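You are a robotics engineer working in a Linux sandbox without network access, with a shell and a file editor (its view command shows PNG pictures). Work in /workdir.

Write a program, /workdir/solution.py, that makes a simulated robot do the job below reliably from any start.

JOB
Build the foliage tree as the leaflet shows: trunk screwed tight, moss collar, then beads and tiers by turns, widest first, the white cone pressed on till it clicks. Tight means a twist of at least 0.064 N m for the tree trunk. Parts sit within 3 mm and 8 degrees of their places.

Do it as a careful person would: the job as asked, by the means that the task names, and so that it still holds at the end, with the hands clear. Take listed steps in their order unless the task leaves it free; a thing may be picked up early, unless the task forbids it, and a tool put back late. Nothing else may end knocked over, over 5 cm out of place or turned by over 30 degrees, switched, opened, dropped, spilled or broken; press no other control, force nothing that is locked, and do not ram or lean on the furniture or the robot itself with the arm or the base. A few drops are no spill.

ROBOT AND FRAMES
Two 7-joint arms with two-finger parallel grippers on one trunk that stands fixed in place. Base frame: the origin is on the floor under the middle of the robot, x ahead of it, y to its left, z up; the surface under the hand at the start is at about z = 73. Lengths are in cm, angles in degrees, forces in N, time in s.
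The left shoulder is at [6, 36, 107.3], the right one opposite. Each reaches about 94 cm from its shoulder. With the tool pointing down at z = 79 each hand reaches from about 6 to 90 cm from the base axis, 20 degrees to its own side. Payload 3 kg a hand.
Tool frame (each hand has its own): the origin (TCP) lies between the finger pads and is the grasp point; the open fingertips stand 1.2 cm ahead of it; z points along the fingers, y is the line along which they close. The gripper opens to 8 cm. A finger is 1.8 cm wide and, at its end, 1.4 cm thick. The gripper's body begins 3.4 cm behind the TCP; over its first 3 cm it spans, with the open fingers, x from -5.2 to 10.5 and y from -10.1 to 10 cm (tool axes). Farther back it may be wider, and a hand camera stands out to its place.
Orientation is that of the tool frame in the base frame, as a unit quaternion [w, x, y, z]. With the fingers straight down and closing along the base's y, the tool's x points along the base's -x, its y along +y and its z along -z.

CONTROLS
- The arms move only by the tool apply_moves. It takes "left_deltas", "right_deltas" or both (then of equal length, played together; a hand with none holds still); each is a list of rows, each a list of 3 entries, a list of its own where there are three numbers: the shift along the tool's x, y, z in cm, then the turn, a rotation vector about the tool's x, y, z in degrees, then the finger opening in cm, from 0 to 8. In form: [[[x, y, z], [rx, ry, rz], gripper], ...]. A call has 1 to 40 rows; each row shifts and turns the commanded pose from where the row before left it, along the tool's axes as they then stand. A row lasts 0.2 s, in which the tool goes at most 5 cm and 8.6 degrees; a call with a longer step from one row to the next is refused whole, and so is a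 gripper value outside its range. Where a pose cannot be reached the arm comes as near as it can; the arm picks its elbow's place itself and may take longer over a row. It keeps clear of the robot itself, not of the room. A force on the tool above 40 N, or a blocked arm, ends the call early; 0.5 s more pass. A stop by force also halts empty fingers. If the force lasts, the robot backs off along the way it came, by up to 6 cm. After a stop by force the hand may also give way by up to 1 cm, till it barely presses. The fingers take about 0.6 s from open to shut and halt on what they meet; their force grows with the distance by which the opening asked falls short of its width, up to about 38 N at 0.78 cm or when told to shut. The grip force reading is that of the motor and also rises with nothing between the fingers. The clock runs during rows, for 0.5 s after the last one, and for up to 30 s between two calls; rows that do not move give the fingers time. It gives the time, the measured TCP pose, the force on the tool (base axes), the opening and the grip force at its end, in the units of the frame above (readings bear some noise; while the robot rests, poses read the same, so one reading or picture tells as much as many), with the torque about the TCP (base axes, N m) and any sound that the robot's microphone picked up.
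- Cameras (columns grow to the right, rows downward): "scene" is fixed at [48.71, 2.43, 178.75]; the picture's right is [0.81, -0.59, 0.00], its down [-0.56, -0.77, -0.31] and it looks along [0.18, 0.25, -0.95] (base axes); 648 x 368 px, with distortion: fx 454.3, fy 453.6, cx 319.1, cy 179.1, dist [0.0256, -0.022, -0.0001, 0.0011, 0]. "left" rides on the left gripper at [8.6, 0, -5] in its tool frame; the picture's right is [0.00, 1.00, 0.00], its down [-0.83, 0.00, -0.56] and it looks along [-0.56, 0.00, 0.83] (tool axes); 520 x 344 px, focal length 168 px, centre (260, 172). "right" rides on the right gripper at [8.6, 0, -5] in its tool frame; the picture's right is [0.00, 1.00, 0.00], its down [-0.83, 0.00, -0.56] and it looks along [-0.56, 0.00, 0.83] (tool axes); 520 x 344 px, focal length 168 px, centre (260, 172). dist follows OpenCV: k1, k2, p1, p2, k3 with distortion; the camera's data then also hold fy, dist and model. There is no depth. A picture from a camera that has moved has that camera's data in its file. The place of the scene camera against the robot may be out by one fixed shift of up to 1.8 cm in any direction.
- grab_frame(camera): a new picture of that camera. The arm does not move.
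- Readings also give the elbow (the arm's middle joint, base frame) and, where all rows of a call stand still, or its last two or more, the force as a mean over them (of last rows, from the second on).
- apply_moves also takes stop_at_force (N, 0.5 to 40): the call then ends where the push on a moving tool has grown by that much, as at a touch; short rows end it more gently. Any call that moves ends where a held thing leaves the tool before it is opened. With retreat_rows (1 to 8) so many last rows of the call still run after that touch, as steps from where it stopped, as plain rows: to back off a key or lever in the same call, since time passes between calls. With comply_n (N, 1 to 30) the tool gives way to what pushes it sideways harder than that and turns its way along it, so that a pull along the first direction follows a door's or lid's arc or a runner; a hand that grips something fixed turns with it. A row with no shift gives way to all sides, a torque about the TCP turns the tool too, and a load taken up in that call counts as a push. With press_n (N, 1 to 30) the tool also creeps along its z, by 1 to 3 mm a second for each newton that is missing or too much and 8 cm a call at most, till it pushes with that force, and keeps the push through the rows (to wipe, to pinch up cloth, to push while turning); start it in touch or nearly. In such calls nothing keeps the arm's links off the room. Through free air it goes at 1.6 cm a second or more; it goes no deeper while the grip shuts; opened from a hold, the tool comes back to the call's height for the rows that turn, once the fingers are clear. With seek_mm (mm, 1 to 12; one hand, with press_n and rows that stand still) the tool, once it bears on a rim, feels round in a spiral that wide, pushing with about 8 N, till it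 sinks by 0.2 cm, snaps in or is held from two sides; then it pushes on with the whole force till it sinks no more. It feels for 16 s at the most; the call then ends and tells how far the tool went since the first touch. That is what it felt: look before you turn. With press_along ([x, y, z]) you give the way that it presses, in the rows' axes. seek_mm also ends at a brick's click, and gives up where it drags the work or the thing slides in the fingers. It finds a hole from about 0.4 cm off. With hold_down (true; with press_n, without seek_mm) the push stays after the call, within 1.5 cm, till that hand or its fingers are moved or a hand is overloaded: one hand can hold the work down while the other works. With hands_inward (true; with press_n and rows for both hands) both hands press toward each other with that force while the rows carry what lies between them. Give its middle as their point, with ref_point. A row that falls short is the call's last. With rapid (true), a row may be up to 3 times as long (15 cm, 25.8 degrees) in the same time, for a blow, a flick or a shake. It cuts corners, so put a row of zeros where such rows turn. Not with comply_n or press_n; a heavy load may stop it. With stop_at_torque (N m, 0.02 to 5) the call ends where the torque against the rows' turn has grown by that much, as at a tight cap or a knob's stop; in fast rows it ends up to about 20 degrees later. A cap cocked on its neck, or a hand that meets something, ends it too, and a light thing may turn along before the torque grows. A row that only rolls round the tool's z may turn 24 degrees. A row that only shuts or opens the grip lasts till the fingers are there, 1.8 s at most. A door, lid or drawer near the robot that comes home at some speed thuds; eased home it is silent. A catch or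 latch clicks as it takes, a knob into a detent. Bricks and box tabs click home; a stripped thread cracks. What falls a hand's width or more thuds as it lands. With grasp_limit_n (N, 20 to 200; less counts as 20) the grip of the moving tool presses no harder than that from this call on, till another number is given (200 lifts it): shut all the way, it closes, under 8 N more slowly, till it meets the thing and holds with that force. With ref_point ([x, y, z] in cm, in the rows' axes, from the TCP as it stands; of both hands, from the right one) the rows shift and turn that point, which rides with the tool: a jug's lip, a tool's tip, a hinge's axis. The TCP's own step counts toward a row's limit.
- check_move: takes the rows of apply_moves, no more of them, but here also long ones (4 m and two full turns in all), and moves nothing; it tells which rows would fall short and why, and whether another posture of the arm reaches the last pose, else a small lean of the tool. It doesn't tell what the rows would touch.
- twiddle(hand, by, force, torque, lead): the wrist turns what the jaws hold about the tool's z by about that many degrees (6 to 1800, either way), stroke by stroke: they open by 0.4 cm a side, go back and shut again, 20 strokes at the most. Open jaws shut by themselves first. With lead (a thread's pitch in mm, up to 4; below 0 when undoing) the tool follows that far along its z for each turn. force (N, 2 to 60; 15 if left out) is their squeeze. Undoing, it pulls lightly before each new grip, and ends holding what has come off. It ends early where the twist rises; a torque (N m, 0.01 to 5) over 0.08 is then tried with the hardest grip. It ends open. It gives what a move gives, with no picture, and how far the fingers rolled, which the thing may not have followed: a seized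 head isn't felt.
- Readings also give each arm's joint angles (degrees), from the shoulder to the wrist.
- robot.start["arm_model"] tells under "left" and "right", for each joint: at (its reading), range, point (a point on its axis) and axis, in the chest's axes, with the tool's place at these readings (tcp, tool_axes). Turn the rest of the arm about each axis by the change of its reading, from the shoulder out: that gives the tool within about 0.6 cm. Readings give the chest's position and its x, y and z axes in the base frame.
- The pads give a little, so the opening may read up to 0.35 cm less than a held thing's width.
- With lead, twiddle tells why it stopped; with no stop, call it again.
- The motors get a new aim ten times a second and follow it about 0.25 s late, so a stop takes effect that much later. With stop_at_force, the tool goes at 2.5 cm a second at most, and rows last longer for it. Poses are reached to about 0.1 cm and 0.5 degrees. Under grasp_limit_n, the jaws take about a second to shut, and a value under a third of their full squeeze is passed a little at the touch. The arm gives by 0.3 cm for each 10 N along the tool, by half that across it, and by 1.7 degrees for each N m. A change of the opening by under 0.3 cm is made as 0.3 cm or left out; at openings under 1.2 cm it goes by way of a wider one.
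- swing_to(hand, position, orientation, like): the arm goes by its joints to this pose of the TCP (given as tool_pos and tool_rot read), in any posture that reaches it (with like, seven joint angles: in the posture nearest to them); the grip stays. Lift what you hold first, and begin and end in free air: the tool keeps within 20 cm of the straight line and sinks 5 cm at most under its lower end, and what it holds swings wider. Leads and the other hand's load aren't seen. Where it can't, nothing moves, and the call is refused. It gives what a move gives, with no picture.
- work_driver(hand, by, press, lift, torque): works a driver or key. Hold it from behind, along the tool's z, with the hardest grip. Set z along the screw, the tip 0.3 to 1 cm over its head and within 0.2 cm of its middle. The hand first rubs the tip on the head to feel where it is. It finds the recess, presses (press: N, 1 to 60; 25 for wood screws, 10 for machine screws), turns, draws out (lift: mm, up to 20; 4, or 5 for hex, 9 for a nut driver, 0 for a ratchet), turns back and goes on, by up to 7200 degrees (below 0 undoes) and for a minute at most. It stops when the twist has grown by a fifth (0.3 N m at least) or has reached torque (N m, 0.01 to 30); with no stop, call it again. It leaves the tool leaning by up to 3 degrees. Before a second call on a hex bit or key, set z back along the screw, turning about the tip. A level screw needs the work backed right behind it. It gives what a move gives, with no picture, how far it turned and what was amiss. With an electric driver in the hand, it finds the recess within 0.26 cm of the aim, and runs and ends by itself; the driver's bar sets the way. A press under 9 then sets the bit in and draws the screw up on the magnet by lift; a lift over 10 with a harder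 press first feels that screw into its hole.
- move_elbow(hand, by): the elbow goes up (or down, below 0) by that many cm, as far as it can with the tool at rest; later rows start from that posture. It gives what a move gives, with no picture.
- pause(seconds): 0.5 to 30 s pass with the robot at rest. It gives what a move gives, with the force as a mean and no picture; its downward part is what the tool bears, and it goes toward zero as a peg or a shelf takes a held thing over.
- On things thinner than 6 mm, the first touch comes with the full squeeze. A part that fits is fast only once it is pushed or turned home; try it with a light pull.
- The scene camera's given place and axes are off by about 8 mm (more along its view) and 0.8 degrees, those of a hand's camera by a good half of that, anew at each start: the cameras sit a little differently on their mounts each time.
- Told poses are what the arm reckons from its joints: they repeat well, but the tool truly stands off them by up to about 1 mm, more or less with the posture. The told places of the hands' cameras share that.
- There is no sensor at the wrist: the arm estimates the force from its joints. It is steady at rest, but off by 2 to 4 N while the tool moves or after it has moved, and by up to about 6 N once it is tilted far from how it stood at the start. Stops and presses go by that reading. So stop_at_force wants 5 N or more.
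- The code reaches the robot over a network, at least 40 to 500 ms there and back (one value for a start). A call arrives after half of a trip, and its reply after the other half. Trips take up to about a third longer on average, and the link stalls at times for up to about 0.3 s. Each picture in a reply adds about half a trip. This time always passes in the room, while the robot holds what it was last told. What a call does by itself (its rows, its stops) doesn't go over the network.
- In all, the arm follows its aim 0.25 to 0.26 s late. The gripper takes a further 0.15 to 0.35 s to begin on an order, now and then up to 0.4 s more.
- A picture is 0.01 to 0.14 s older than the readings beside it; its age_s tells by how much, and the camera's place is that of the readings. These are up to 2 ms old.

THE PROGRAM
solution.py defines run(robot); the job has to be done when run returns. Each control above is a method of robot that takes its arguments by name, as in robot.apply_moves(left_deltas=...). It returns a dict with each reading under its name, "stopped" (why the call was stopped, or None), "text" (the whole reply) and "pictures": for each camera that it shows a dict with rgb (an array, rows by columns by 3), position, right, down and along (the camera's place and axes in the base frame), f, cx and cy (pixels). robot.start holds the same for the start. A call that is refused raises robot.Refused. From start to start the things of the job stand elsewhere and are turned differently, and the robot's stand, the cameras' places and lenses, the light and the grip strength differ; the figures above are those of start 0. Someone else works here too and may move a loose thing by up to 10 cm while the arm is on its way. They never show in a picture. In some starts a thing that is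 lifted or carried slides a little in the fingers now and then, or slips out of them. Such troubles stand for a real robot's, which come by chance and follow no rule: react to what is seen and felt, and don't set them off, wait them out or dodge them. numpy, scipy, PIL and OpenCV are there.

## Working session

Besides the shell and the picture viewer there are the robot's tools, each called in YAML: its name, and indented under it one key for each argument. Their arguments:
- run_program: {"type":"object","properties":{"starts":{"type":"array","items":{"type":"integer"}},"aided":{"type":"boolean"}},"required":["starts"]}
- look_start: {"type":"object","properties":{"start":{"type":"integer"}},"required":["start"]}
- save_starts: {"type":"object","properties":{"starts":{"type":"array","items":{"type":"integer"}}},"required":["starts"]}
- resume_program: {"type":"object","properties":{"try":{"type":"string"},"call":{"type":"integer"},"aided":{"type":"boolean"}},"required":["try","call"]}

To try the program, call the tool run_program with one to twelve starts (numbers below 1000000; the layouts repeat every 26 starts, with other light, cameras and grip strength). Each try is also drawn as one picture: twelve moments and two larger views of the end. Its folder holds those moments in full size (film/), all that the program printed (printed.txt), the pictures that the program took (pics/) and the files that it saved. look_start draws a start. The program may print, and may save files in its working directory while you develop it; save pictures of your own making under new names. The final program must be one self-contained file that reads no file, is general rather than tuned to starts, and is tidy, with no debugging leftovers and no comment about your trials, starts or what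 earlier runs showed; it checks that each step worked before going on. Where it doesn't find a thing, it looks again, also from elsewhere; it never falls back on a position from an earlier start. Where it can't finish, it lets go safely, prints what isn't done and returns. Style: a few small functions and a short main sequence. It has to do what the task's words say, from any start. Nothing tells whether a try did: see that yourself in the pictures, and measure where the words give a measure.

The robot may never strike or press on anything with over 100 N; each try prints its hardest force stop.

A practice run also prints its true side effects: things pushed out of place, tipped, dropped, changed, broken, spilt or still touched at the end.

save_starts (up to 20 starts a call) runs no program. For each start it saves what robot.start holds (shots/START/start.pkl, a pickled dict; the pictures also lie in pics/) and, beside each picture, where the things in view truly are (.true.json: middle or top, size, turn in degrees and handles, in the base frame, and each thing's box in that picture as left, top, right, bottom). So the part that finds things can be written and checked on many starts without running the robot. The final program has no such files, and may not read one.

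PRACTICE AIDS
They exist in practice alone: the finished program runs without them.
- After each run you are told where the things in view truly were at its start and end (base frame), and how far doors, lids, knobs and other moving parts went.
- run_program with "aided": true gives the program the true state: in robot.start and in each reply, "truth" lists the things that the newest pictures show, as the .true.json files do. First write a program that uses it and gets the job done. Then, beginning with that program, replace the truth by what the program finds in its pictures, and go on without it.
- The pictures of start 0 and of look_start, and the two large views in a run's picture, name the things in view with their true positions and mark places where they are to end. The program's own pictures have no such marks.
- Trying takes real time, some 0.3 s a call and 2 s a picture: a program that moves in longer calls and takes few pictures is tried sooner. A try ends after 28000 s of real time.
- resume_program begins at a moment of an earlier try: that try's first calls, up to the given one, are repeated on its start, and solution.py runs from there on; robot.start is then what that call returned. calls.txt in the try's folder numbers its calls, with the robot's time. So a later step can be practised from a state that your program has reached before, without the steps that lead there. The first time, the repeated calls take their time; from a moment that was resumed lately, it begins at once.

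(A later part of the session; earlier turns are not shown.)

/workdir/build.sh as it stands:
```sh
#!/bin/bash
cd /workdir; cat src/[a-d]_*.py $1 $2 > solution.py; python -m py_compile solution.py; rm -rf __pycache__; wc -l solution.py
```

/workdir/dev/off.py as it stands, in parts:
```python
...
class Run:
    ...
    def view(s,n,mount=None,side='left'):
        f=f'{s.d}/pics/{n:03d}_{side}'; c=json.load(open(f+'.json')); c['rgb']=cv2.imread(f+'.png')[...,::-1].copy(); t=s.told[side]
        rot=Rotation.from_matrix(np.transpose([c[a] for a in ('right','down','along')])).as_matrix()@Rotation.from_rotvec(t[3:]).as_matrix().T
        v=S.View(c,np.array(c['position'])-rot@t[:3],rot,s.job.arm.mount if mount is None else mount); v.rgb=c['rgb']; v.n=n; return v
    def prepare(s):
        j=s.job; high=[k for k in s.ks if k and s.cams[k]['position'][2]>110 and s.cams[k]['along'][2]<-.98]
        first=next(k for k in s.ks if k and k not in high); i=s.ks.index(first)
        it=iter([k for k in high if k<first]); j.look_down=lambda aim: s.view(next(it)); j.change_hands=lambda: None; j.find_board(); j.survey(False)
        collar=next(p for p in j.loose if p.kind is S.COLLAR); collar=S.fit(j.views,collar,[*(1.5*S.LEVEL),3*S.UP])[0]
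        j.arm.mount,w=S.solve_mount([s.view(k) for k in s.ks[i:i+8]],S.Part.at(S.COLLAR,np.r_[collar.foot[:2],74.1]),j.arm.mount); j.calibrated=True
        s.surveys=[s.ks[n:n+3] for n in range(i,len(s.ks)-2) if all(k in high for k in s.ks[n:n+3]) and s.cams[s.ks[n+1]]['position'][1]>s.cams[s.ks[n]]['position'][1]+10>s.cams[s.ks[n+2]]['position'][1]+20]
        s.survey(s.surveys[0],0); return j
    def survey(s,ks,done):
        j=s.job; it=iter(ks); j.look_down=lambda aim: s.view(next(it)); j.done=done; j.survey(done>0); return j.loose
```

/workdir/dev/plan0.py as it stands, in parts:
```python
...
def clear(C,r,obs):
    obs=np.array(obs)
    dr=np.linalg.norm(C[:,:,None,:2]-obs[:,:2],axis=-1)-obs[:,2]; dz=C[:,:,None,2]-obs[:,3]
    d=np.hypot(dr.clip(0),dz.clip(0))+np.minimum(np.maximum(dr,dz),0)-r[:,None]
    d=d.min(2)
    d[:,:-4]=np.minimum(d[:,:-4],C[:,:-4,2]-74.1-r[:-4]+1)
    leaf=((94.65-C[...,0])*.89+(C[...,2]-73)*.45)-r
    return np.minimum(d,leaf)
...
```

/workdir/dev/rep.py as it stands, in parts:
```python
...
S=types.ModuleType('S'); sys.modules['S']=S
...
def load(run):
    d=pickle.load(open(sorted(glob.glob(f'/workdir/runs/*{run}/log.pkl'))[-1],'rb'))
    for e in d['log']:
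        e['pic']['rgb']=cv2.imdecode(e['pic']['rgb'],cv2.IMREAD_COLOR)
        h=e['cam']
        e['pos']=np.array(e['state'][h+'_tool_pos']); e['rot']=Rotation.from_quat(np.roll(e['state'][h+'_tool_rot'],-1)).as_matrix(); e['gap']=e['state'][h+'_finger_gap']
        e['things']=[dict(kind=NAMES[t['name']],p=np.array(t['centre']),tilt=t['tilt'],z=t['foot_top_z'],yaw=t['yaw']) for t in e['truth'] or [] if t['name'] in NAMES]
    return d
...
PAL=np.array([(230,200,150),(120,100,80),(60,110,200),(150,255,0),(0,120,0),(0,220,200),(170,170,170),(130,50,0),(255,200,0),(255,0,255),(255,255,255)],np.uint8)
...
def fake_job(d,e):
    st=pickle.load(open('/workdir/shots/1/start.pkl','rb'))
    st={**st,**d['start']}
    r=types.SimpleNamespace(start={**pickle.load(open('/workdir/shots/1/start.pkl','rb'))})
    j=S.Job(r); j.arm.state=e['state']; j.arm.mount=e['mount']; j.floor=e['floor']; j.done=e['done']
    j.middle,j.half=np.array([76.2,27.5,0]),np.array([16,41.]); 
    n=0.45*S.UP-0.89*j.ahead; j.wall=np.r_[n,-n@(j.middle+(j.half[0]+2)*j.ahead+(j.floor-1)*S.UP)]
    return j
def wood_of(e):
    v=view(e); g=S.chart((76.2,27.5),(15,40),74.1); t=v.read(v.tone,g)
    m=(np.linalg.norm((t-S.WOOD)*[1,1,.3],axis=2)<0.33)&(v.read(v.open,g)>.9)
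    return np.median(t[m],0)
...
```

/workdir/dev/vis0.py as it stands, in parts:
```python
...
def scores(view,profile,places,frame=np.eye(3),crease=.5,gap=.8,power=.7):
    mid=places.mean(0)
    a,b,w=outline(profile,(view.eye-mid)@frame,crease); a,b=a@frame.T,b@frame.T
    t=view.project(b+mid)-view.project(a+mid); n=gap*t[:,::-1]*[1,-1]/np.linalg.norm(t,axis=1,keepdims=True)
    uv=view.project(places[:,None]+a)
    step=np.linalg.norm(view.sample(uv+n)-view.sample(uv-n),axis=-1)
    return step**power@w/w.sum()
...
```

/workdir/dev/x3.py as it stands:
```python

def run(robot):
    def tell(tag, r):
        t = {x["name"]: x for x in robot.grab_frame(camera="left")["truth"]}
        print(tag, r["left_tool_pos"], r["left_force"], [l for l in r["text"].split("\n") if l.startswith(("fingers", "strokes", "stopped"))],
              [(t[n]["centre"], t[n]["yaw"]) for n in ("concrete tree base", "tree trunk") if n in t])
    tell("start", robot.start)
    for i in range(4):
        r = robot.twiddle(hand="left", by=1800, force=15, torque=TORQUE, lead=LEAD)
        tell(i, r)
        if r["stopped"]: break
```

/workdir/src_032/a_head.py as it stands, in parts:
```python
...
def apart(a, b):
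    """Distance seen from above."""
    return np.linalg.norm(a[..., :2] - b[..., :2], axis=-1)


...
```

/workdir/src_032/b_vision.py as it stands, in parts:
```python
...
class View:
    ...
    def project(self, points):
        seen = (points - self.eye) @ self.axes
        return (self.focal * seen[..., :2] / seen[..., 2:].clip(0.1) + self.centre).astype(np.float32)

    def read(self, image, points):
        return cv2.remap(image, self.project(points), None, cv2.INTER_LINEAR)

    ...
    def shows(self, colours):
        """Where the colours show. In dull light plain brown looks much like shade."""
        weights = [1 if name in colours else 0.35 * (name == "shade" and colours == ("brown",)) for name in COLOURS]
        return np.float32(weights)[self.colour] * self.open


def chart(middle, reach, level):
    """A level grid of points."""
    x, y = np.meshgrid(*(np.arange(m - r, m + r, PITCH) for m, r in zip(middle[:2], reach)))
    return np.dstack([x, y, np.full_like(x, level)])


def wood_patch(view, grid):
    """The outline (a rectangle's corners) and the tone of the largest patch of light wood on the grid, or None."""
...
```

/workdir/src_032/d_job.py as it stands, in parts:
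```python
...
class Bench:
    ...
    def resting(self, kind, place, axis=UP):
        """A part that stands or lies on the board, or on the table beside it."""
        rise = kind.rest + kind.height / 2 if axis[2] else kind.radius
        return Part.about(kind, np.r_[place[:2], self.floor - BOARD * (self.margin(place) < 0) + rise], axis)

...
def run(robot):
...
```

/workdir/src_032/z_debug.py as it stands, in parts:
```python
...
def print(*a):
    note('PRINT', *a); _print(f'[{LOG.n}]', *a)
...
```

```bash
cd /workdir; (cat dev/x3.py; echo "TORQUE, LEAD = 0.11, 1.25") > solution.py
```

```text
(no output)
```

resume_program:
  try: "032_start330"
  call: 209
  aided: true

```text
start 330: the program ran to its end; ended at 546 s after 5 calls; force stops 0; side effects: none; picture: runs/035_start330/film.png
truly, at the start (base frame, cm): moss collar middle [67.2, 40.0, 74.6], turned -90.0 degrees; spacer bead middle [79.7, 33.3, 74.7], turned -90.0 degrees; widest tier middle [82.7, 58.0, 75.2], turned -90.0 degrees; spacer bead middle [79.6, 27.5, 74.7], turned -90.0 degrees; wide tier middle [83.7, -3.5, 74.9], turned -90.0 degrees; spacer bead middle [79.7, 21.7, 74.7], turned -90.0 degrees; middle tier middle [81.7, 11.3, 75.2], turned -90.0 degrees; spacer bead middle [70.2, 9.0, 74.7], turned -90.0 degrees; narrow tier middle [79.7, 42.7, 74.9], turned -90.0 degrees; spacer bead middle [72.3, 3.0, 74.7], turned -90.0 degrees; narrowest tier middle [69.2, 50.0, 75.2], turned -90.0 degrees; tree trunk middle [67.7, 16.0, 81.7], turned -90.0 degrees; white cone topper middle [85.4, 30.5, 76.2], turned -90.0 degrees; concrete tree base middle [67.7, 27.5, 76.8], turned -90.0 degrees; tree board middle [76.2, 27.5, 75.0], turned -90.0 degrees
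truly, at the end (base frame, cm): moss collar middle [67.2, 40.0, 74.6], turned -90.0 degrees; spacer bead middle [79.7, 33.3, 74.7], turned -90.0 degrees; widest tier middle [82.7, 58.0, 75.2], turned -90.0 degrees; spacer bead middle [65.4, 4.3, 74.7], turned -40.0 degrees; wide tier middle [83.7, -3.5, 74.9], turned -90.0 degrees; spacer bead middle [69.7, -3.0, 74.7], turned -102.0 degrees; middle tier middle [81.7, 11.3, 75.2], turned -90.0 degrees; spacer bead middle [70.2, 9.0, 74.7], turned -90.0 degrees; narrow tier middle [79.7, 42.7, 74.9], turned -90.0 degrees; spacer bead middle [72.3, 3.0, 74.7], turned -90.0 degrees; narrowest tier middle [69.2, 50.0, 75.2], turned -90.0 degrees; tree trunk middle [67.7, 27.5, 85.7], turned -73.0 degrees; white cone topper middle [68.3, 58.3, 76.2], turned -78.0 degrees; concrete tree base middle [67.7, 27.5, 76.8], turned -90.0 degrees; tree board middle [76.2, 27.5, 75.0], turned -90.0 degrees; tree leaflet middle [104.3, 28.9, 86.3], turned -90.0 degrees
start [67.54, 27.58, 91.18] [0.7, -0.4, 3.0] [] [([67.7, 27.5, 76.8], -90.0), ([67.7, 27.5, 86.1], -79.0)]
0 [67.63, 27.41, 90.86] [-0.9, 1.0, 1.8] ['fingers rolled: 920.0', 'strokes: 6'] [([67.7, 27.5, 76.8], -90.0), ([67.7, 27.5, 85.8], 80.0)]
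1 [67.66, 27.45, 90.8] [-1.5, -0.9, 1.2] ['fingers rolled: 162.0', 'strokes: 3', 'stopped: the twist at the wrist rose to the torque asked for'] [([67.7, 27.5, 76.8], -90.0), ([67.7, 27.5, 85.7], -73.0)]
```

```bash
cd /workdir; (cat dev/x3.py; echo "TORQUE, LEAD = 0.095, 1.25") > solution.py
```

```text
(no output)
```

resume_program:
  try: "032_start330"
  call: 209
  aided: true

```text
start 330: the program ran to its end; ended at 546 s after 5 calls; force stops 0; side effects: none; picture: runs/036_start330/film.png
truly, at the start (base frame, cm): moss collar middle [67.2, 40.0, 74.6], turned -90.0 degrees; spacer bead middle [79.7, 33.3, 74.7], turned -90.0 degrees; widest tier middle [82.7, 58.0, 75.2], turned -90.0 degrees; spacer bead middle [79.6, 27.5, 74.7], turned -90.0 degrees; wide tier middle [83.7, -3.5, 74.9], turned -90.0 degrees; spacer bead middle [79.7, 21.7, 74.7], turned -90.0 degrees; middle tier middle [81.7, 11.3, 75.2], turned -90.0 degrees; spacer bead middle [70.2, 9.0, 74.7], turned -90.0 degrees; narrow tier middle [79.7, 42.7, 74.9], turned -90.0 degrees; spacer bead middle [72.3, 3.0, 74.7], turned -90.0 degrees; narrowest tier middle [69.2, 50.0, 75.2], turned -90.0 degrees; tree trunk middle [67.7, 16.0, 81.7], turned -90.0 degrees; white cone topper middle [85.4, 30.5, 76.2], turned -90.0 degrees; concrete tree base middle [67.7, 27.5, 76.8], turned -90.0 degrees; tree board middle [76.2, 27.5, 75.0], turned -90.0 degrees
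truly, at the end (base frame, cm): moss collar middle [67.2, 40.0, 74.6], turned -90.0 degrees; spacer bead middle [79.7, 33.3, 74.7], turned -90.0 degrees; widest tier middle [82.7, 58.0, 75.2], turned -90.0 degrees; spacer bead middle [65.4, 4.3, 74.7], turned -40.0 degrees; wide tier middle [83.7, -3.5, 74.9], turned -90.0 degrees; spacer bead middle [69.7, -3.0, 74.7], turned -102.0 degrees; middle tier middle [81.7, 11.3, 75.2], turned -90.0 degrees; spacer bead middle [70.2, 9.0, 74.7], turned -90.0 degrees; narrow tier middle [79.7, 42.7, 74.9], turned -90.0 degrees; spacer bead middle [72.3, 3.0, 74.7], turned -90.0 degrees; narrowest tier middle [69.2, 50.0, 75.2], turned -90.0 degrees; tree trunk middle [67.6, 27.5, 85.7], turned -75.0 degrees; white cone topper middle [68.3, 58.3, 76.2], turned -78.0 degrees; concrete tree base middle [67.6, 27.5, 76.8], turned -94.0 degrees; tree board middle [76.2, 27.5, 75.0], turned -90.0 degrees; tree leaflet middle [104.3, 28.9, 86.3], turned -90.0 degrees
start [67.54, 27.58, 91.18] [0.7, -0.4, 3.0] [] [([67.7, 27.5, 76.8], -90.0), ([67.7, 27.5, 86.1], -79.0)]
0 [67.65, 27.4, 90.96] [0.8, -0.6, 2.1] ['fingers rolled: 920.0', 'strokes: 6'] [([67.7, 27.5, 76.8], -90.0), ([67.7, 27.5, 85.8], 80.0)]
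1 [67.56, 27.48, 90.91] [-0.1, 0.4, 2.8] ['fingers rolled: 137.0', 'strokes: 3', 'stopped: the twist at the wrist rose to the torque asked for'] [([67.6, 27.5, 76.8], -94.0), ([67.6, 27.5, 85.7], -75.0)]
```

```bash
cd /workdir; ./build.sh
```

```text
1052 solution.py
```

View /workdir/runs/032_start324/film.png

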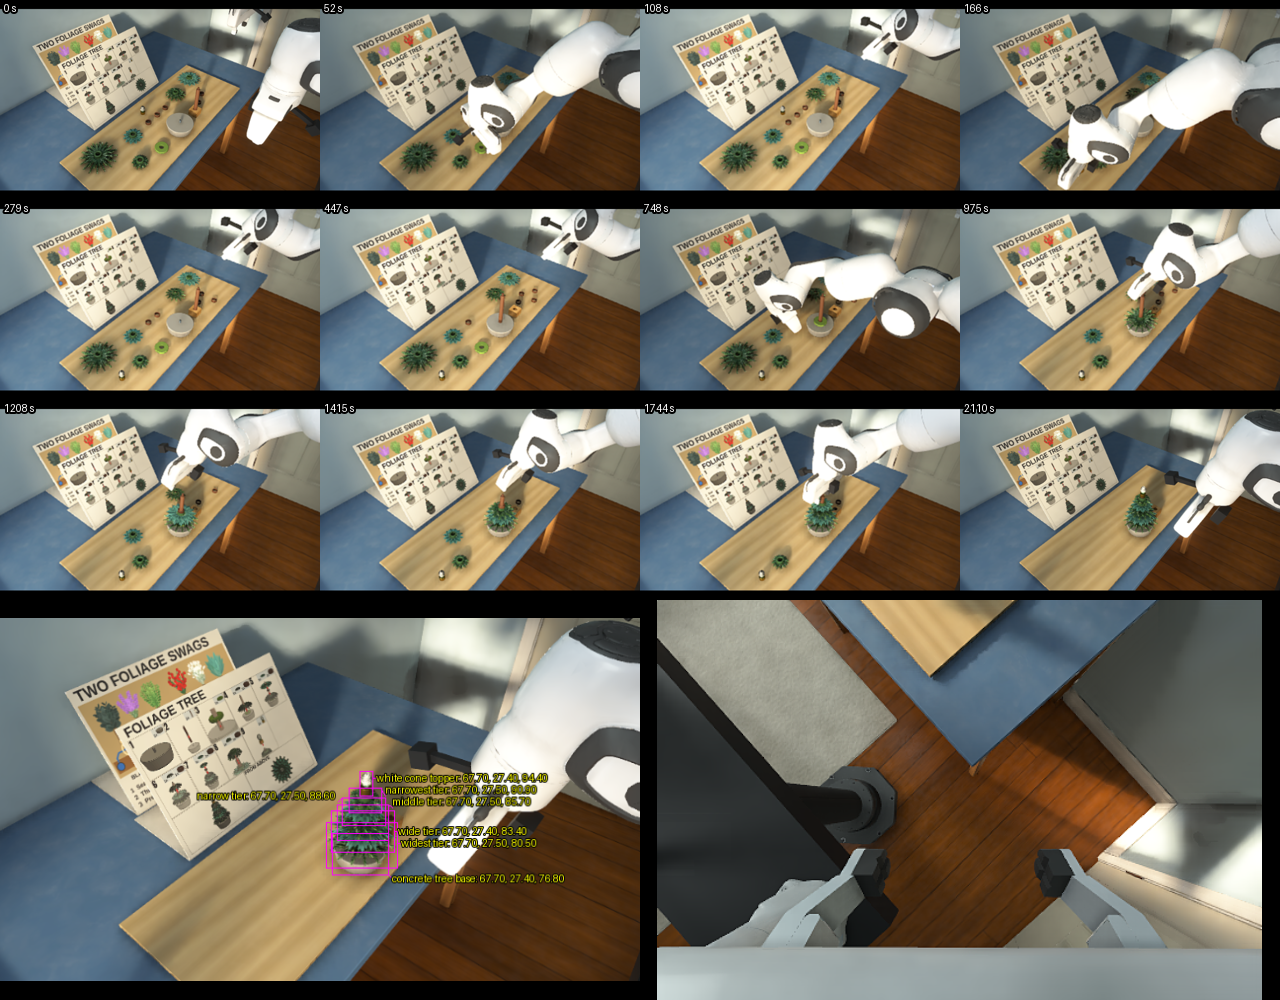

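```bash
cd /workdir; cat dev/off.py dev/near.py | cut -c1-220; ls runs/032_start324/pics | wc -l; ls runs/032_start324/pics | head -5
```

```text
"""Offline replay of an unaided run's pictures."""
from rep import *
import json
num=lambda f:int(os.path.basename(f).split('_')[0])
class Run:
    def __init__(s,name):
        s.d=glob.glob(f'/workdir/runs/*{name}')[-1]; st=name.split('start')[1]
        s.start=pickle.load(open(f'/workdir/shots/{st}/start.pkl','rb'))
        s.job=j=S.Job(types.SimpleNamespace(start=s.start)); s.told={a.side:a.mount.copy() for a in (j.arm,j.idle)}
        calls=[l.split() for l in open(s.d+'/calls.txt')]
        s.files=sorted(glob.glob(s.d+'/pics/*_left.png')+glob.glob(s.d+'/pics/*_right.png'),key=num)
        s.cams={num(f):json.load(open(f[:-4]+'.json')) for f in s.files if 'left' in f or 0}
        ks=sorted(s.cams); s.still=[b for a,b in zip(ks,ks[1:]) if s.cams[a]['position']==s.cams[b]['position'] and b-a<3]
        s.ks=ks
    def view(s,n,mount=None,side='left'):
        f=f'{s.d}/pics/{n:03d}_{side}'; c=json.load(open(f+'.json')); c['rgb']=cv2.imread(f+'.png')[...,::-1].copy(); t=s.told[side]
        rot=Rotation.from_matrix(np.transpose([c[a] for a in ('right','down','along')])).as_matrix()@Rotation.from_rotvec(t[3:]).as_matrix().T
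        v=S.View(c,np.array(c['position'])-rot@t[:3],rot,s.job.arm.mount if mount is None else mount); v.rgb=c['rgb']; v.n=n; return v
    def prepare(s):
        j=s.job; high=[k for k in s.ks if k and s.cams[k]['position'][2]>110 and s.cams[k]['along'][2]<-.98]
        first=next(k for k in s.ks if k and k not in high); i=s.ks.index(first)
        it=iter([k for k in high if k<first]); j.look_down=lambda aim: s.view(next(it)); j.change_hands=lambda: None; j.find_board(); j.survey(False)
        collar=next(p for p in j.loose if p.kind is S.COLLAR); collar=S.fit(j.views,collar,[*(1.5*S.LEVEL),3*S.UP])[0]
        j.arm.mount,w=S.solve_mount([s.view(k) for k in s.ks[i:i+8]],S.Part.at(S.COLLAR,np.r_[collar.foot[:2],74.1]),j.arm.mount); j.calibrated=True
        s.surveys=[s.ks[n:n+3] for n in range(i,len(s.ks)-2) if all(k in high for k in s.ks[n:n+3]) and s.cams[s.ks[n+1]]['position'][1]>s.cams[s.ks[n]]['position'][1]+10>s.cams[s.ks[n+2]]['position'][1]+20]
        s.survey(s.surveys[0],0); return j
    def survey(s,ks,done):
        j=s.job; it=iter(ks); j.look_down=lambda aim: s.view(next(it)); j.done=done; j.survey(done>0); return j.loose
"""near.py RUNDIR x y z from to [n]: crops of the hand pictures round a point."""
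import glob,cv2,json,numpy as np,os,sys
d=glob.glob(f'/workdir/runs/*{sys.argv[1]}')[-1]; P=np.array(list(map(float,sys.argv[2:5]))); a,b=int(sys.argv[5]),int(sys.argv[6]); n=int(sys.argv[7]) if len(sys.argv)>7 else 12
half=float(os.environ.get('H',9)); far=float(os.environ.get('FAR',26))
num=lambda f:int(os.path.basename(f).split('_')[0]); ims=[]; last=None
for f in sorted(glob.glob(d+'/pics/*_left.png')+glob.glob(d+'/pics/*_right.png'),key=num):
    if not a<=num(f)<=b: continue
    c=json.load(open(f[:-4]+'.json')); p=P-c['position']; z=p@c['along']
    if z<2 or np.linalg.norm(p)>far or c['position']==last: continue
    u,v=260+168*(p@c['right'])/z,172+168*(p@c['down'])/z
    if not(20<u<500 and 20<v<300): continue
    last=c['position']; r=168*half/z; im=cv2.imread(f)
    im=cv2.warpAffine(im,np.array([[180/r,0,180-180*u/r],[0,180/r,180-180*v/r]]),(360,360),flags=cv2.INTER_CUBIC); cv2.putText(im,os.path.basename(f)[:-4],(4,20),0,.6,(0,0,255),2); ims.append(im)
print(len(ims)); ims=[ims[int(i)] for i in np.linspace(0,len(ims)-1,min(n,len(ims)))]; ims+=[ims[0]*0]*(-len(ims)%4)
cv2.imwrite('/workdir/pics/v.png',np.vstack([np.hstack(ims[i:i+4]) for i in range(0,len(ims),4)]))
340
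000_left.json
000_left.png
000_right.json
000_right.png
000_scene.json
```

save_starts:
  starts: [324,326]

```text
shots/324: start.pkl, pics/000_scene.true.json, pics/000_right.true.json, pics/000_left.true.json
shots/326: start.pkl, pics/000_scene.true.json, pics/000_right.true.json, pics/000_left.true.json
```

```bash
cd /workdir/dev; cat rep.py | cut -c1-200; cat > t64.py <<'E'
from off import *
r=Run('032_start324'); j=r.prepare(); print(r.surveys)
for k in r.ks[-70:]: print(k, np.round(r.cams[k]['position'],0), end='; ')
E
python t64.py
```

```text
import os,pickle,glob,cv2,numpy as np,sys,types
sys.path.insert(0,'/workdir/dev')
from logs import show
from scipy.spatial.transform import Rotation
np.set_printoptions(precision=2,suppress=True,linewidth=200)
S=types.ModuleType('S'); sys.modules['S']=S
exec(compile(''.join(open(f).read() for f in sorted(glob.glob('/workdir/'+os.environ.get('SRC','src')+'/[a-d]_*.py'))),'S','exec'),S.__dict__)
NAMES = {"moss collar": "moss collar", "spacer bead": "bead", "white cone topper": "white cone", "tree trunk": "trunk", "concrete tree base": "base",
          **{k + " tier": k + " tier" for k in ("widest", "wide", "middle", "narrow", "narrowest")}}
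KINDS={k.name:k for k in (S.BASE,)+S.ORDER}
def load(run):
    d=pickle.load(open(sorted(glob.glob(f'/workdir/runs/*{run}/log.pkl'))[-1],'rb'))
    for e in d['log']:
        e['pic']['rgb']=cv2.imdecode(e['pic']['rgb'],cv2.IMREAD_COLOR)
        h=e['cam']
        e['pos']=np.array(e['state'][h+'_tool_pos']); e['rot']=Rotation.from_quat(np.roll(e['state'][h+'_tool_rot'],-1)).as_matrix(); e['gap']=e['state'][h+'_finger_gap']
        e['things']=[dict(kind=NAMES[t['name']],p=np.array(t['centre']),tilt=t['tilt'],z=t['foot_top_z'],yaw=t['yaw']) for t in e['truth'] or [] if t['name'] in NAMES]
    return d
def view(e,mount=None): return S.View(e['pic'],e['pos'],e['rot'],e['mount'] if mount is None else mount)
PAL=np.array([(230,200,150),(120,100,80),(60,110,200),(150,255,0),(0,120,0),(0,220,200),(170,170,170),(130,50,0),(255,200,0),(255,0,255),(255,255,255)],np.uint8)
def draw(rgb,v,part,col=(255,0,0),sc=1):
    off,lev,w=S.strokes(part,v.eye)
    px=v.project(part.foot+lev*(part.ends[1]-part.foot)+off)
    for l,ww in zip(px,w):
        for a,b,x in zip(l[:-1],l[1:],ww):
            if x>0: cv2.circle(rgb,tuple(int(round(c*16)) for c in ((a+b)/2+0.5)*sc-0.5),12,col,-1,cv2.LINE_AA,4)
    return rgb
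def zoom(e,v,parts,half=60,sc=3,cols=((255,0,0),(0,0,255),(255,255,0))):
    im=cv2.resize(e['pic']['rgb'],None,fx=sc,fy=sc,interpolation=cv2.INTER_CUBIC)
    for p,c in zip(parts,cols): draw(im,v,p,c,sc)
    c=(v.project(parts[0].ends.mean(0))*sc).astype(int)
    im=cv2.copyMakeBorder(im,*[half*sc]*4,cv2.BORDER_CONSTANT)
    return im[max(c[1],0):c[1]+2*half*sc,max(c[0],0):c[0]+2*half*sc]
def fake_job(d,e):
    st=pickle.load(open('/workdir/shots/1/start.pkl','rb'))
    st={**st,**d['start']}
    r=types.SimpleNamespace(start={**pickle.load(open('/workdir/shots/1/start.pkl','rb'))})
    j=S.Job(r); j.arm.state=e['state']; j.arm.mount=e['mount']; j.floor=e['floor']; j.done=e['done']
    j.middle,j.half=np.array([76.2,27.5,0]),np.array([16,41.]); 
    n=0.45*S.UP-0.89*j.ahead; j.wall=np.r_[n,-n@(j.middle+(j.half[0]+2)*j.ahead+(j.floor-1)*S.UP)]
    return j
def wood_of(e):
    v=view(e); g=S.chart((76.2,27.5),(15,40),74.1); t=v.read(v.tone,g)
    m=(np.linalg.norm((t-S.WOOD)*[1,1,.3],axis=2)<0.33)&(v.read(v.open,g)>.9)
    return np.median(t[m],0)
def survey(d,i,verbose=True):
    L=d['log']; j=fake_job(d,L[i]); j.wood=wood_of(L[1]); it=iter(L[i-2:i+1])
    if j.done: j.base=np.array([67.7,27.5]); j.holder=[(67.7,16,3,77.1)]
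    j.look_down=lambda m: view(next(it))
    sp=j.spot; out=[]
    def spot(k,*a,**kw):
        r=sp(k,*a,**kw); out.append(f'{k.name[:9]}({r[0][0]:.1f},{r[0][1]:.1f}):{r[1]:.2f}'); return r
    j.spot=spot; j.survey(j.done>0)
    if verbose: print(*out)
    return j
def old(run):
    """views of an 011 run, with the mount solved from the low views"""
    import logs
    L=logs.load(run); H=[e for e in L if e['cam']=='left']
    e=H[0]; p=e['pic']
    m0=np.r_[(p['position']-e['pos'])@e['rot'],Rotation.from_matrix(e['rot'].T@np.transpose([p[a] for a in ('right','down','along')])).as_rotvec()]
    for e in H:
        e['mount']=m0
        for t in e['things']: t['kind']={'collar':'moss collar','topper':'white cone','widest':'widest tier','wide':'wide tier','middle':'middle tier','narrow':'narrow tier','narrowest':'narrowest tie
    low=[e for e in H if e['tag'].startswith('low')]
    c=[t for t in low[0]['things'] if t['kind']=='moss collar'][0]
    m,w=S.solve_mount([view(e) for e in low],S.Part.at(S.COLLAR,np.r_[c['p'][:2],74.1]),m0)
    for e in H: e['mount']=m
    return H,w
[[66, 69, 73], [105, 108, 112], [143, 146, 150], [180, 183, 186], [227, 230, 234], [267, 270, 273], [320, 323, 326], [371, 374, 377], [427, 430, 433], [493, 496, 499], [545, 548, 551], [601, 604, 607], [650, 653, 656], [700, 703, 706], [749, 752, 755], [785, 788, 791], [825, 828, 831], [852, 855, 858], [888, 891, 894], [937, 940, 943], [986, 989, 992]]
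607 [ 67.   5. 112.]; 611 [87. 16. 87.]; 614 [87.  8. 87.]; 619 [89. 10. 88.]; 643 [ 73.  31. 104.]; 646 [ 73.  23. 104.]; 650 [ 67.  28. 112.]; 653 [ 67.  52. 112.]; 656 [ 67.   5. 112.]; 661 [74.  1. 86.]; 664 [74. -7. 86.]; 669 [74. -0. 88.]; 692 [ 73.  31. 104.]; 696 [ 74.  23. 104.]; 700 [ 67.  28. 112.]; 703 [ 67.  52. 112.]; 706 [ 67.   5. 112.]; 710 [86. 39. 87.]; 713 [79. 35. 87.]; 718 [81. 37. 89.]; 742 [ 73.  31. 104.]; 745 [ 73.  23. 104.]; 749 [ 67.  28. 112.]; 752 [ 67.  52. 112.]; 755 [ 67.   5. 112.]; 778 [ 73.  31. 104.]; 781 [ 73.  23. 104.]; 785 [ 70.  28. 112.]; 788 [ 70.  45. 112.]; 791 [ 70.  11. 112.]; 795 [64. 24. 94.]; 798 [70. 19. 94.]; 818 [ 73.  31. 104.]; 821 [ 73.  23. 104.]; 825 [ 63.  28. 112.]; 828 [ 63.  59. 112.]; 831 [ 63.  -1. 112.]; 835 [67. 20. 91.]; 838 [71. 13. 91.]; 845 [ 73.  31. 104.]; 848 [ 73.  23. 104.]; 852 [ 67.  28. 112.]; 855 [ 67.  52. 112.]; 858 [ 67.   5. 112.]; 881 [ 73.  31. 104.]; 884 [ 73.  23. 104.]; 888 [ 70.  28. 112.]; 891 [ 70.  45. 112.]; 894 [ 70.  11. 112.]; 898 [71. 15. 86.]; 901 [77. 10. 86.]; 906 [67. 15. 88.]; 930 [ 73.  31. 104.]; 933 [ 73.  24. 104.]; 937 [ 67.  28. 112.]; 940 [ 67.  52. 112.]; 943 [ 67.   5. 112.]; 947 [73. 56. 87.]; 950 [76. 49. 87.]; 955 [70. 56. 89.]; 979 [ 73.  31. 104.]; 982 [ 73.  23. 104.]; 986 [ 67.  28. 112.]; 989 [ 67.  52. 112.]; 992 [ 67.   5. 112.]; 996 [73. 64. 89.]; 999 [77. 57. 89.]; 1004 [75. 61. 88.]; 1055 [ 73.  32. 108.]; 1058 [ 73.  24. 108.]; 
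```

```bash
cd /workdir/dev; cat > t64.py <<'E'
from off import *
r=Run('032_start324'); j=r.prepare(); j.base=np.array([67.7,27.45])
sp=j.spot; out=[]
def spot(k,*a,**kw):
    x=sp(k,*a,**kw); out.append(f'{k.name[:9]}({x[0][0]:.1f},{x[0][1]:.1f}):{x[1]:.2f}'); return x
j.spot=spot
ims=[]
for ks,done in (([601,604,607],7),([700,703,706],9),([749,752,755],10),([785,788,791],10),([825,828,831],10),([852,855,858],10),([888,891,894],10)):
    out.clear(); r.survey(ks,done); print(ks,[o for o in out if o.startswith('bead')][:9],[(p.kind.name,p.foot) for p in j.loose if p.kind is S.BEAD])
    if done==10 and ks[0] in (749,785,888):
        v=j.views[2]; c=v.project(np.array([70,12,74.5])).astype(int); cut=lambda im: cv2.resize(im[c[1]-60:c[1]+60,c[0]-80:c[0]+80],None,fx=3,fy=3,interpolation=cv2.INTER_NEAREST)
        ims.append(np.vstack([cut(v.rgb),cut(PAL[v.colour])]))
cv2.imwrite('/workdir/pics/v.png',np.hstack(ims)[...,::-1])
E
python t64.py
```

```text
[601, 604, 607] ['bead(68.1,-3.1):0.83', 'bead(69.1,-4.8):0.27', 'bead(69.4,-6.3):0.29', 'bead(69.1,-5.6):0.27', 'bead(69.6,45.2):0.23', 'bead(69.9,44.9):0.23', 'bead(65.4,20.2):0.21', 'bead(65.4,20.2):0.20', 'bead(65.6,19.7):0.16'] [('bead', array([68.12, -3.06, 74.1 ]))]
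[700, 703, 706] ['bead(69.6,45.7):0.27', 'bead(69.6,45.7):0.27', 'bead(69.6,45.7):0.27', 'bead(69.6,45.7):0.26', 'bead(65.4,20.2):0.22', 'bead(65.4,20.4):0.22', 'bead(65.4,20.2):0.21', 'bead(65.4,19.9):0.17', 'bead(70.9,16.9):0.13'] []
[749, 752, 755] ['bead(69.4,45.7):0.25', 'bead(69.4,45.7):0.25', 'bead(69.4,45.4):0.26', 'bead(69.6,45.4):0.25', 'bead(65.6,20.4):0.23', 'bead(65.4,20.2):0.23', 'bead(65.4,20.2):0.21', 'bead(65.4,20.4):0.17', 'bead(65.6,18.7):0.14'] []
[785, 788, 791] ['bead(69.9,8.9):0.24', 'bead(69.9,57.4):0.26', 'bead(65.4,20.4):0.25', 'bead(65.6,20.4):0.28', 'bead(65.6,20.4):0.30', 'bead(65.6,20.4):0.28', 'bead(65.9,20.4):0.27', 'bead(65.9,20.4):0.23', 'bead(65.9,20.7):0.20'] []
[825, 828, 831] ['bead(69.4,45.9):0.26', 'bead(69.6,45.7):0.26', 'bead(69.6,45.9):0.26', 'bead(69.6,9.7):0.22', 'bead(69.4,10.2):0.22', 'bead(64.6,20.7):0.17', 'bead(64.6,19.9):0.16', 'bead(64.6,19.2):0.14', 'bead(64.6,18.4):0.15'] []
[852, 855, 858] ['bead(69.6,45.4):0.24', 'bead(69.6,45.7):0.24', 'bead(69.6,45.4):0.25', 'bead(69.6,45.4):0.24', 'bead(65.6,20.2):0.23', 'bead(65.4,20.2):0.23', 'bead(65.4,20.4):0.22', 'bead(65.4,20.2):0.18', 'bead(65.4,21.2):0.14'] []
[888, 891, 894] ['bead(69.9,8.7):0.29', 'bead(69.9,8.4):0.31', 'bead(69.9,8.9):0.28', 'bead(69.9,45.2):0.25', 'bead(65.6,20.7):0.23', 'bead(65.9,20.4):0.24', 'bead(65.9,20.4):0.23', 'bead(65.6,20.7):0.22', 'bead(65.9,20.7):0.20'] [('bead', array([69.87,  8.44, 73.4 ]))]
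```

View /workdir/pics/v.png

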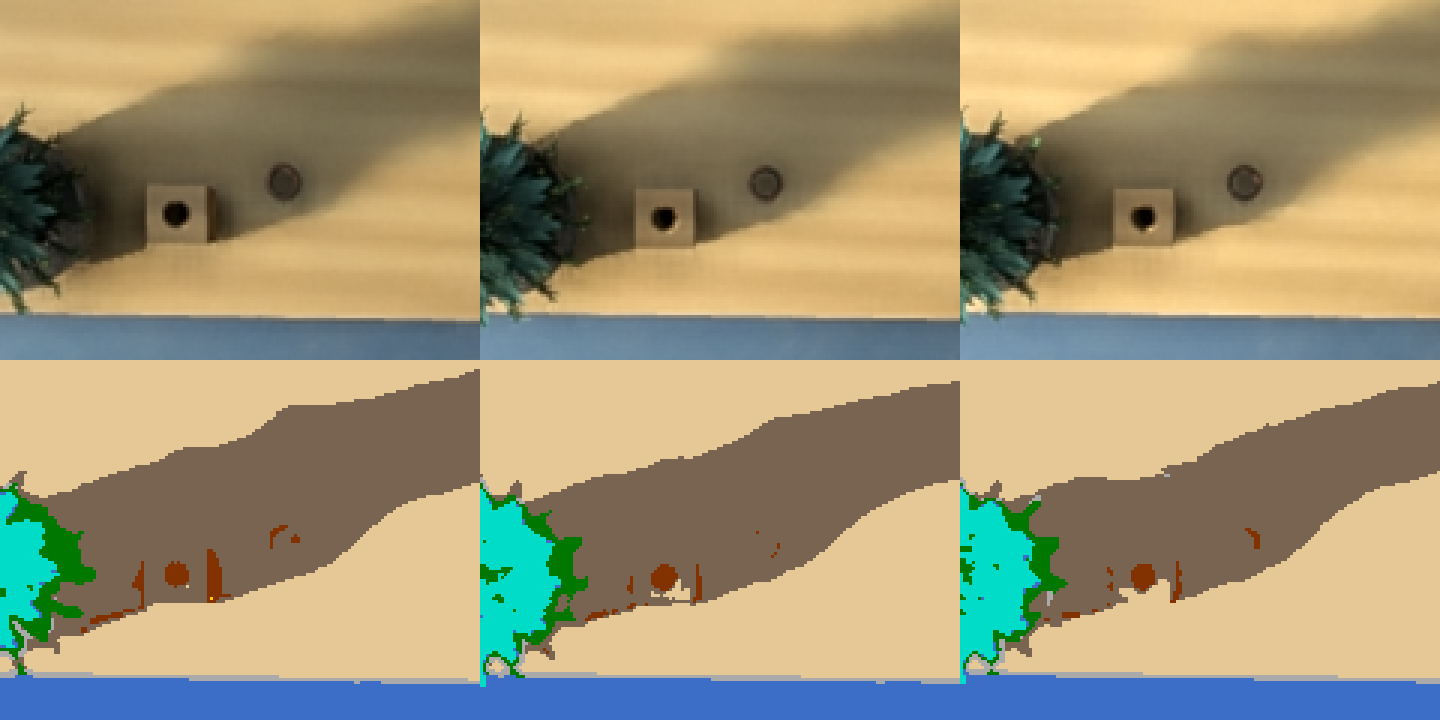

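```bash
cd /workdir/dev; cat > t65.py <<'E'
from off import *
r=Run('032_start324'); j=r.prepare(); j.base=np.array([67.7,27.45]); print(j.wood)
r.survey([749,752,755],10); v=j.views[2]
for name,p in dict(bead=(70.2,9,75.3),rim=(70.2,10.1,75.3),rim2=(71.3,9,75.3),shade=(73,9,74.1),shade2=(70,12,74.1),shade3=(78,3,74.1),sun=(64,5,74.1)).items():
    print(name, v.read(v.tone,np.array([[p]],float))[0,0]-j.wood)
# how strong are shadows in all runs: darkest wood-ish share
import glob
rows=[]
for d in sorted(glob.glob('/workdir/runs/0[123]*_start*')):
    fs=sorted(glob.glob(d+'/pics/*_left.png'),key=num)
    if len(fs)<100: continue
    im=cv2.imread(fs[-1]); rows.append(cv2.putText(cv2.resize(im[:200],(208,80)),d.split('/')[-1].replace('_start',' '),(2,12),0,.4,(0,0,255),1))
print(len(rows)); rows+=[rows[0]*0]*(-len(rows)%7)
cv2.imwrite('/workdir/pics/v.png',np.vstack([np.hstack(rows[i:i+7]) for i in range(0,len(rows),7)]))
E
python t65.py
```

```text
[-0.43 -0.35  2.62]
bead [ 0.13  0.11 -0.58]
rim [-0.    0.12 -0.38]
rim2 [ 0.06  0.1  -0.4 ]
shade [ 0.15  0.07 -0.24]
shade2 [ 0.13  0.07 -0.28]
shade3 [ 0.16  0.08 -0.21]
sun [-0.04 -0.02  0.01]
98
```

View /workdir/pics/v.png

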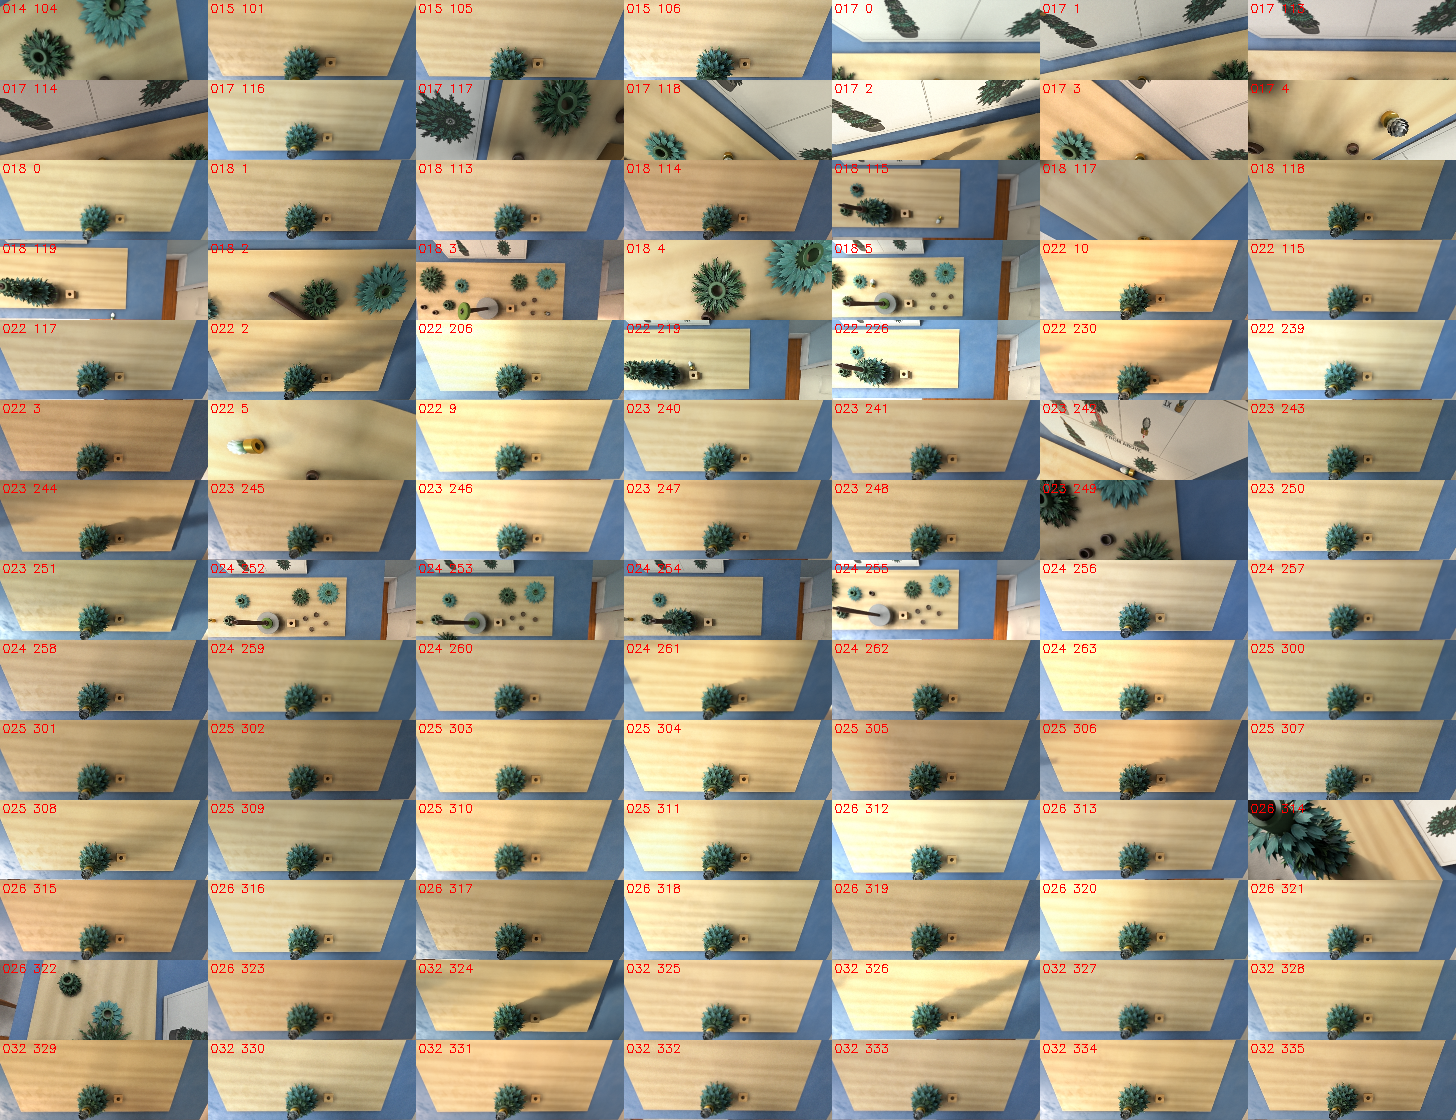

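```bash
cd /workdir/dev; cat > sv.py <<'E'
"""All logged surveys, with the truth: bead scores."""
from off import *
import multiprocessing as mp
def surveys(run):
    d=load(run); L=d['log']; wood=wood_of(L[1])
    for i in range(2,len(L)):
        if all(L[k]['tag'].endswith('survey/look_down') for k in (i-2,i-1,i)) and (i+1==len(L) or not L[i+1]['tag'].endswith('survey/look_down')) and i>12 and L[i]['done']<11:
            j=fake_job(d,L[i]); j.wood=wood; things={}
            for e in L[i-2:i+1]:
                for t in e['things']: things[(t['kind'],*t['p'].round(0))]=t
            things=list(things.values()); b=[t for t in things if t['kind']=='base']
            j.base=b[0]['p'][:2] if b else np.array([67.7,27.5]); j.holder=[(67.7,16,3,77.1)]
            yield i,j,[view(e) for e in L[i-2:i+1]],things,L[i-2:i+1]
def measure(j,views,true):
    it=iter(views); j.look_down=lambda m: next(it); fs=j.find_stray; j.find_stray=lambda k: None
    sp=j.spot; out=[]
    def spot(k,*a,**kw):
        r=sp(k,*a,**kw); out.append((k,a,r)); return r
    j.spot=spot; j.survey(True)
    hidden=[a for k,a,r in out if k is S.BEAD][0][1]
    j.loose=[p for p in j.loose if p.kind is not S.BEAD]; found=[]
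    for n in range(len(true)+2):
        p,s=sp(S.BEAD,[0.7],hidden); found.append((p,s)); j.loose.append(j.resting(S.BEAD,p))
    hit=[max([s for p,s in found if S.apart(p,t)<1.3],default=0) for t in true]
    ph=max([(s,p[:2]) for p,s in found if all(S.apart(p,t)>=1.3 for t in true)],key=lambda x:x[0])
    others={k.name:r[1] for k,a,r in out if k is not S.BEAD and not(len(a)>1 and not a[1])}
    return hit,ph,others
def one(run):
    res=[]
    if run.startswith('U'):
        r=Run(run[1:]); j=r.prepare(); j.base=np.array([67.7,27.45]); return res
    last=None
    for i,j,views,things,E in surveys(run):
        true=[t['p'] for t in things if t['kind']=='bead' and S.apart(t['p'],j.base)>2]
        key=(j.done,len(true),round(sum(t.sum() for t in true)))
        if key==last: continue
        last=key
        try: res.append((run,i,j.done,true,*measure(j,views,true)))
        except S.Setback as e: pass
    return res
RUNS=[os.path.basename(d) for d in sorted(glob.glob('/workdir/runs/02[234]_start*'))]
if __name__=='__main__':
    cv2.setNumThreads(1)
    with mp.Pool(2) as p: R=sum(p.map(one,sys.argv[2:] or RUNS,1),[])
    pickle.dump(R,open(f'/tmp/sv_{sys.argv[1]}.pkl','wb'))
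E
cat > svr.py <<'E'
import pickle,sys,numpy as np
np.set_printoptions(precision=2,suppress=True,linewidth=200)
for n in sys.argv[1:]:
    R=pickle.load(open(f'/tmp/sv_{n}.pkl','rb')); h=np.array([x for r in R for x in r[4]]); p=np.array([r[5][0] for r in R])
    print(n,len(R),'hit pct 0,1,2,5,25,50',np.percentile(h,[0,1,2,5,25,50]),'<.32:',(h<.32).sum(),'of',len(h),'| phantom 50,90,98,100',np.percentile(p,[50,90,98,100]),'>.3:',(p>.3).sum())
    print('  low:',[(r[0][9:],r[1],r[2],tuple(np.round(t[:2]).astype(int).tolist()),round(float(s),2)) for r in R for t,s in zip(r[3],r[4]) if s<.36][:30])
    print('  ph:',[(r[0][9:],r[1],r[2],tuple(np.round(r[5][1]).astype(int).tolist()),round(float(r[5][0]),2)) for r in R if r[5][0]>.3][:30])
    print('  ',{k:np.percentile([r[6][k] for r in R if k in r[6]],[0,1,5,50]) for k in R[0][6]})
E
time OMP_NUM_THREADS=1 python sv.py old; python svr.py old
```

```text
old 454 hit pct 0,1,2,5,25,50 [0.   0.   0.39 0.56 0.68 0.75] <.32: 29 of 1628 | phantom 50,90,98,100 [0.18 0.26 0.56 0.72] >.3: 24
  low: [('10', 27, 0, (70, 9), 0.0), ('10', 27, 0, (72, 3), 0.0), ('10', 33, 0, (65, 4), 0.0), ('10', 69, 3, (65, 4), 0.0), ('10', 69, 3, (70, 9), 0.0), ('10', 69, 3, (72, 3), 0.0), ('10', 84, 4, (65, 4), 0.0), ('10', 84, 4, (66, 12), 0.0), ('2', 27, 0, (70, 9), 0.32), ('226', 86, 4, (101, 70), 0.0), ('226', 94, 5, (101, 70), 0.0), ('226', 166, 6, (101, 70), 0.0), ('226', 174, 6, (101, 70), 0.0), ('226', 174, 6, (89, 84), 0.0), ('226', 182, 7, (101, 70), 0.0), ('226', 182, 7, (89, 84), 0.0), ('226', 190, 8, (101, 70), 0.0), ('226', 190, 8, (89, 84), 0.0), ('5', 63, 0, (70, 9), 0.34), ('254', 106, 4, (56, 28), 0.0), ('254', 114, 5, (56, 28), 0.16), ('254', 122, 6, (56, 28), 0.15), ('254', 130, 6, (56, 31), 0.0), ('254', 130, 6, (56, 28), 0.0),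 ('254', 138, 6, (56, 31), 0.12), ('254', 138, 6, (56, 28), 0.0), ('254', 146, 7, (56, 31), 0.15), ('254', 146, 7, (56, 28), 0.15), ('254', 154, 8, (56, 31), 0.13), ('254', 154, 8, (56, 28), 0.13)]
  ph: [('10', 15, 0, (65, 21), 0.68), ('10', 27, 0, (65, 20), 0.68), ('10', 33, 0, (64, 21), 0.61), ('10', 53, 1, (65, 20), 0.68), ('10', 61, 2, (73, 22), 0.56), ('10', 69, 3, (66, -11), 0.72), ('10', 77, 4, (64, 19), 0.54), ('10', 84, 4, (67, 11), 0.59), ('10', 92, 4, (64, 19), 0.48), ('10', 100, 5, (77, 11), 0.36), ('10', 108, 6, (64, 19), 0.55), ('10', 116, 7, (72, 19), 0.6), ('10', 124, 8, (63, 18), 0.62), ('10', 132, 9, (63, 18), 0.58), ('10', 140, 10, (72, 19), 0.56), ('2', 27, 0, (65, 21), 0.39), ('2', 65, 1, (65, 20), 0.3), ('230', 15, 0, (65, 21), 0.35), ('230', 53, 1, (65, 21), 0.34), ('230', 61, 2, (65, 21), 0.33), ('230', 69, 3, (65, 21), 0.31), ('241', 81, 3, (64, 21), 0.31), ('244', 26, 0, (65, 21), 0.31), ('251', 47, 1, (65, 21), 0.33)]
   {'trunk': array([0.1 , 0.25, 0.48, 0.57]), 'widest tier': array([0.41, 0.44, 0.47, 0.53]), 'wide tier': array([0.56, 0.57, 0.61, 0.64]), 'middle tier': array([0.37, 0.37, 0.43, 0.48]), 'narrow tier': array([0.36, 0.36, 0.41, 0.5 ]), 'narrowest tier': array([0.45, 0.5 , 0.54, 0.64]), 'moss collar': array([0.82, 0.83, 0.84, 0.87]), 'white cone': array([0.31, 0.33, 0.48, 0.58])}
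real	3m30.830s
user	6m43.571s
sys	0m2.213s
```

```bash
cd /workdir/dev; python - <<'E'
s=open('sv.py').read()
s=s.replace("wood=wood_of(L[1])","e=[e for e in L if 'find_board' in e['tag']][-1]; wood=S.wood_patch(view(e),S.chart((76.2,27.5),(40,60),74.1))[1]")
open('sv.py','w').write(s)
E
cat > t66.py <<'E'
from sv import *
ims=[]
for run,idx in [a.split(':') for a in sys.argv[1:]]:
    for i,j,views,things,E in surveys(run):
        if i!=int(idx): continue
        true=[t['p'] for t in things if t['kind']=='bead' and S.apart(t['p'],j.base)>2]
        print(run,j.wood,wood_of(E[0]),measure(j,views,true)[:2])
        v=views[2]; c=v.project(np.array([72,12,74.5])).astype(int); cut=lambda im: cv2.resize(im[c[1]-60:c[1]+60,c[0]-80:c[0]+80],None,fx=3,fy=3,interpolation=cv2.INTER_NEAREST)
        ims.append(np.vstack([cut(E[2]['pic']['rgb']),cut(PAL[v.colour]),cut(np.uint8(np.dstack([v.shows(("brown",))*255]*3)))]))
cv2.imwrite('/workdir/pics/v.png',np.hstack(ims)[...,::-1])
E
python t66.py 022_start10:69 022_start2:27 022_start230:61
```

```text
022_start10 [-0.67 -0.39  2.59] [-0.55 -0.36  2.68] ([np.float32(0.811613), np.float32(0.8732299), np.float32(0.6716932), np.float32(0.7693428)], (np.float32(0.2537148), array([65.2, 20.5])))
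022_start2 [-0.42 -0.32  2.59] [-0.43 -0.32  2.58] ([np.float32(0.7998009), np.float32(0.762906), np.float32(0.68359995), np.float32(0.31853202), np.float32(0.7620648)], (np.float32(0.400069), array([64.95, 21.  ])))
022_start230 [-0.62 -0.35  2.58] [-0.57 -0.34  2.62] ([np.float32(0.752323), np.float32(0.8817681), np.float32(0.88172454), np.float32(0.4254382), np.float32(0.85318995)], (np.float32(0.2520795), array([65.45, 20.75])))
```

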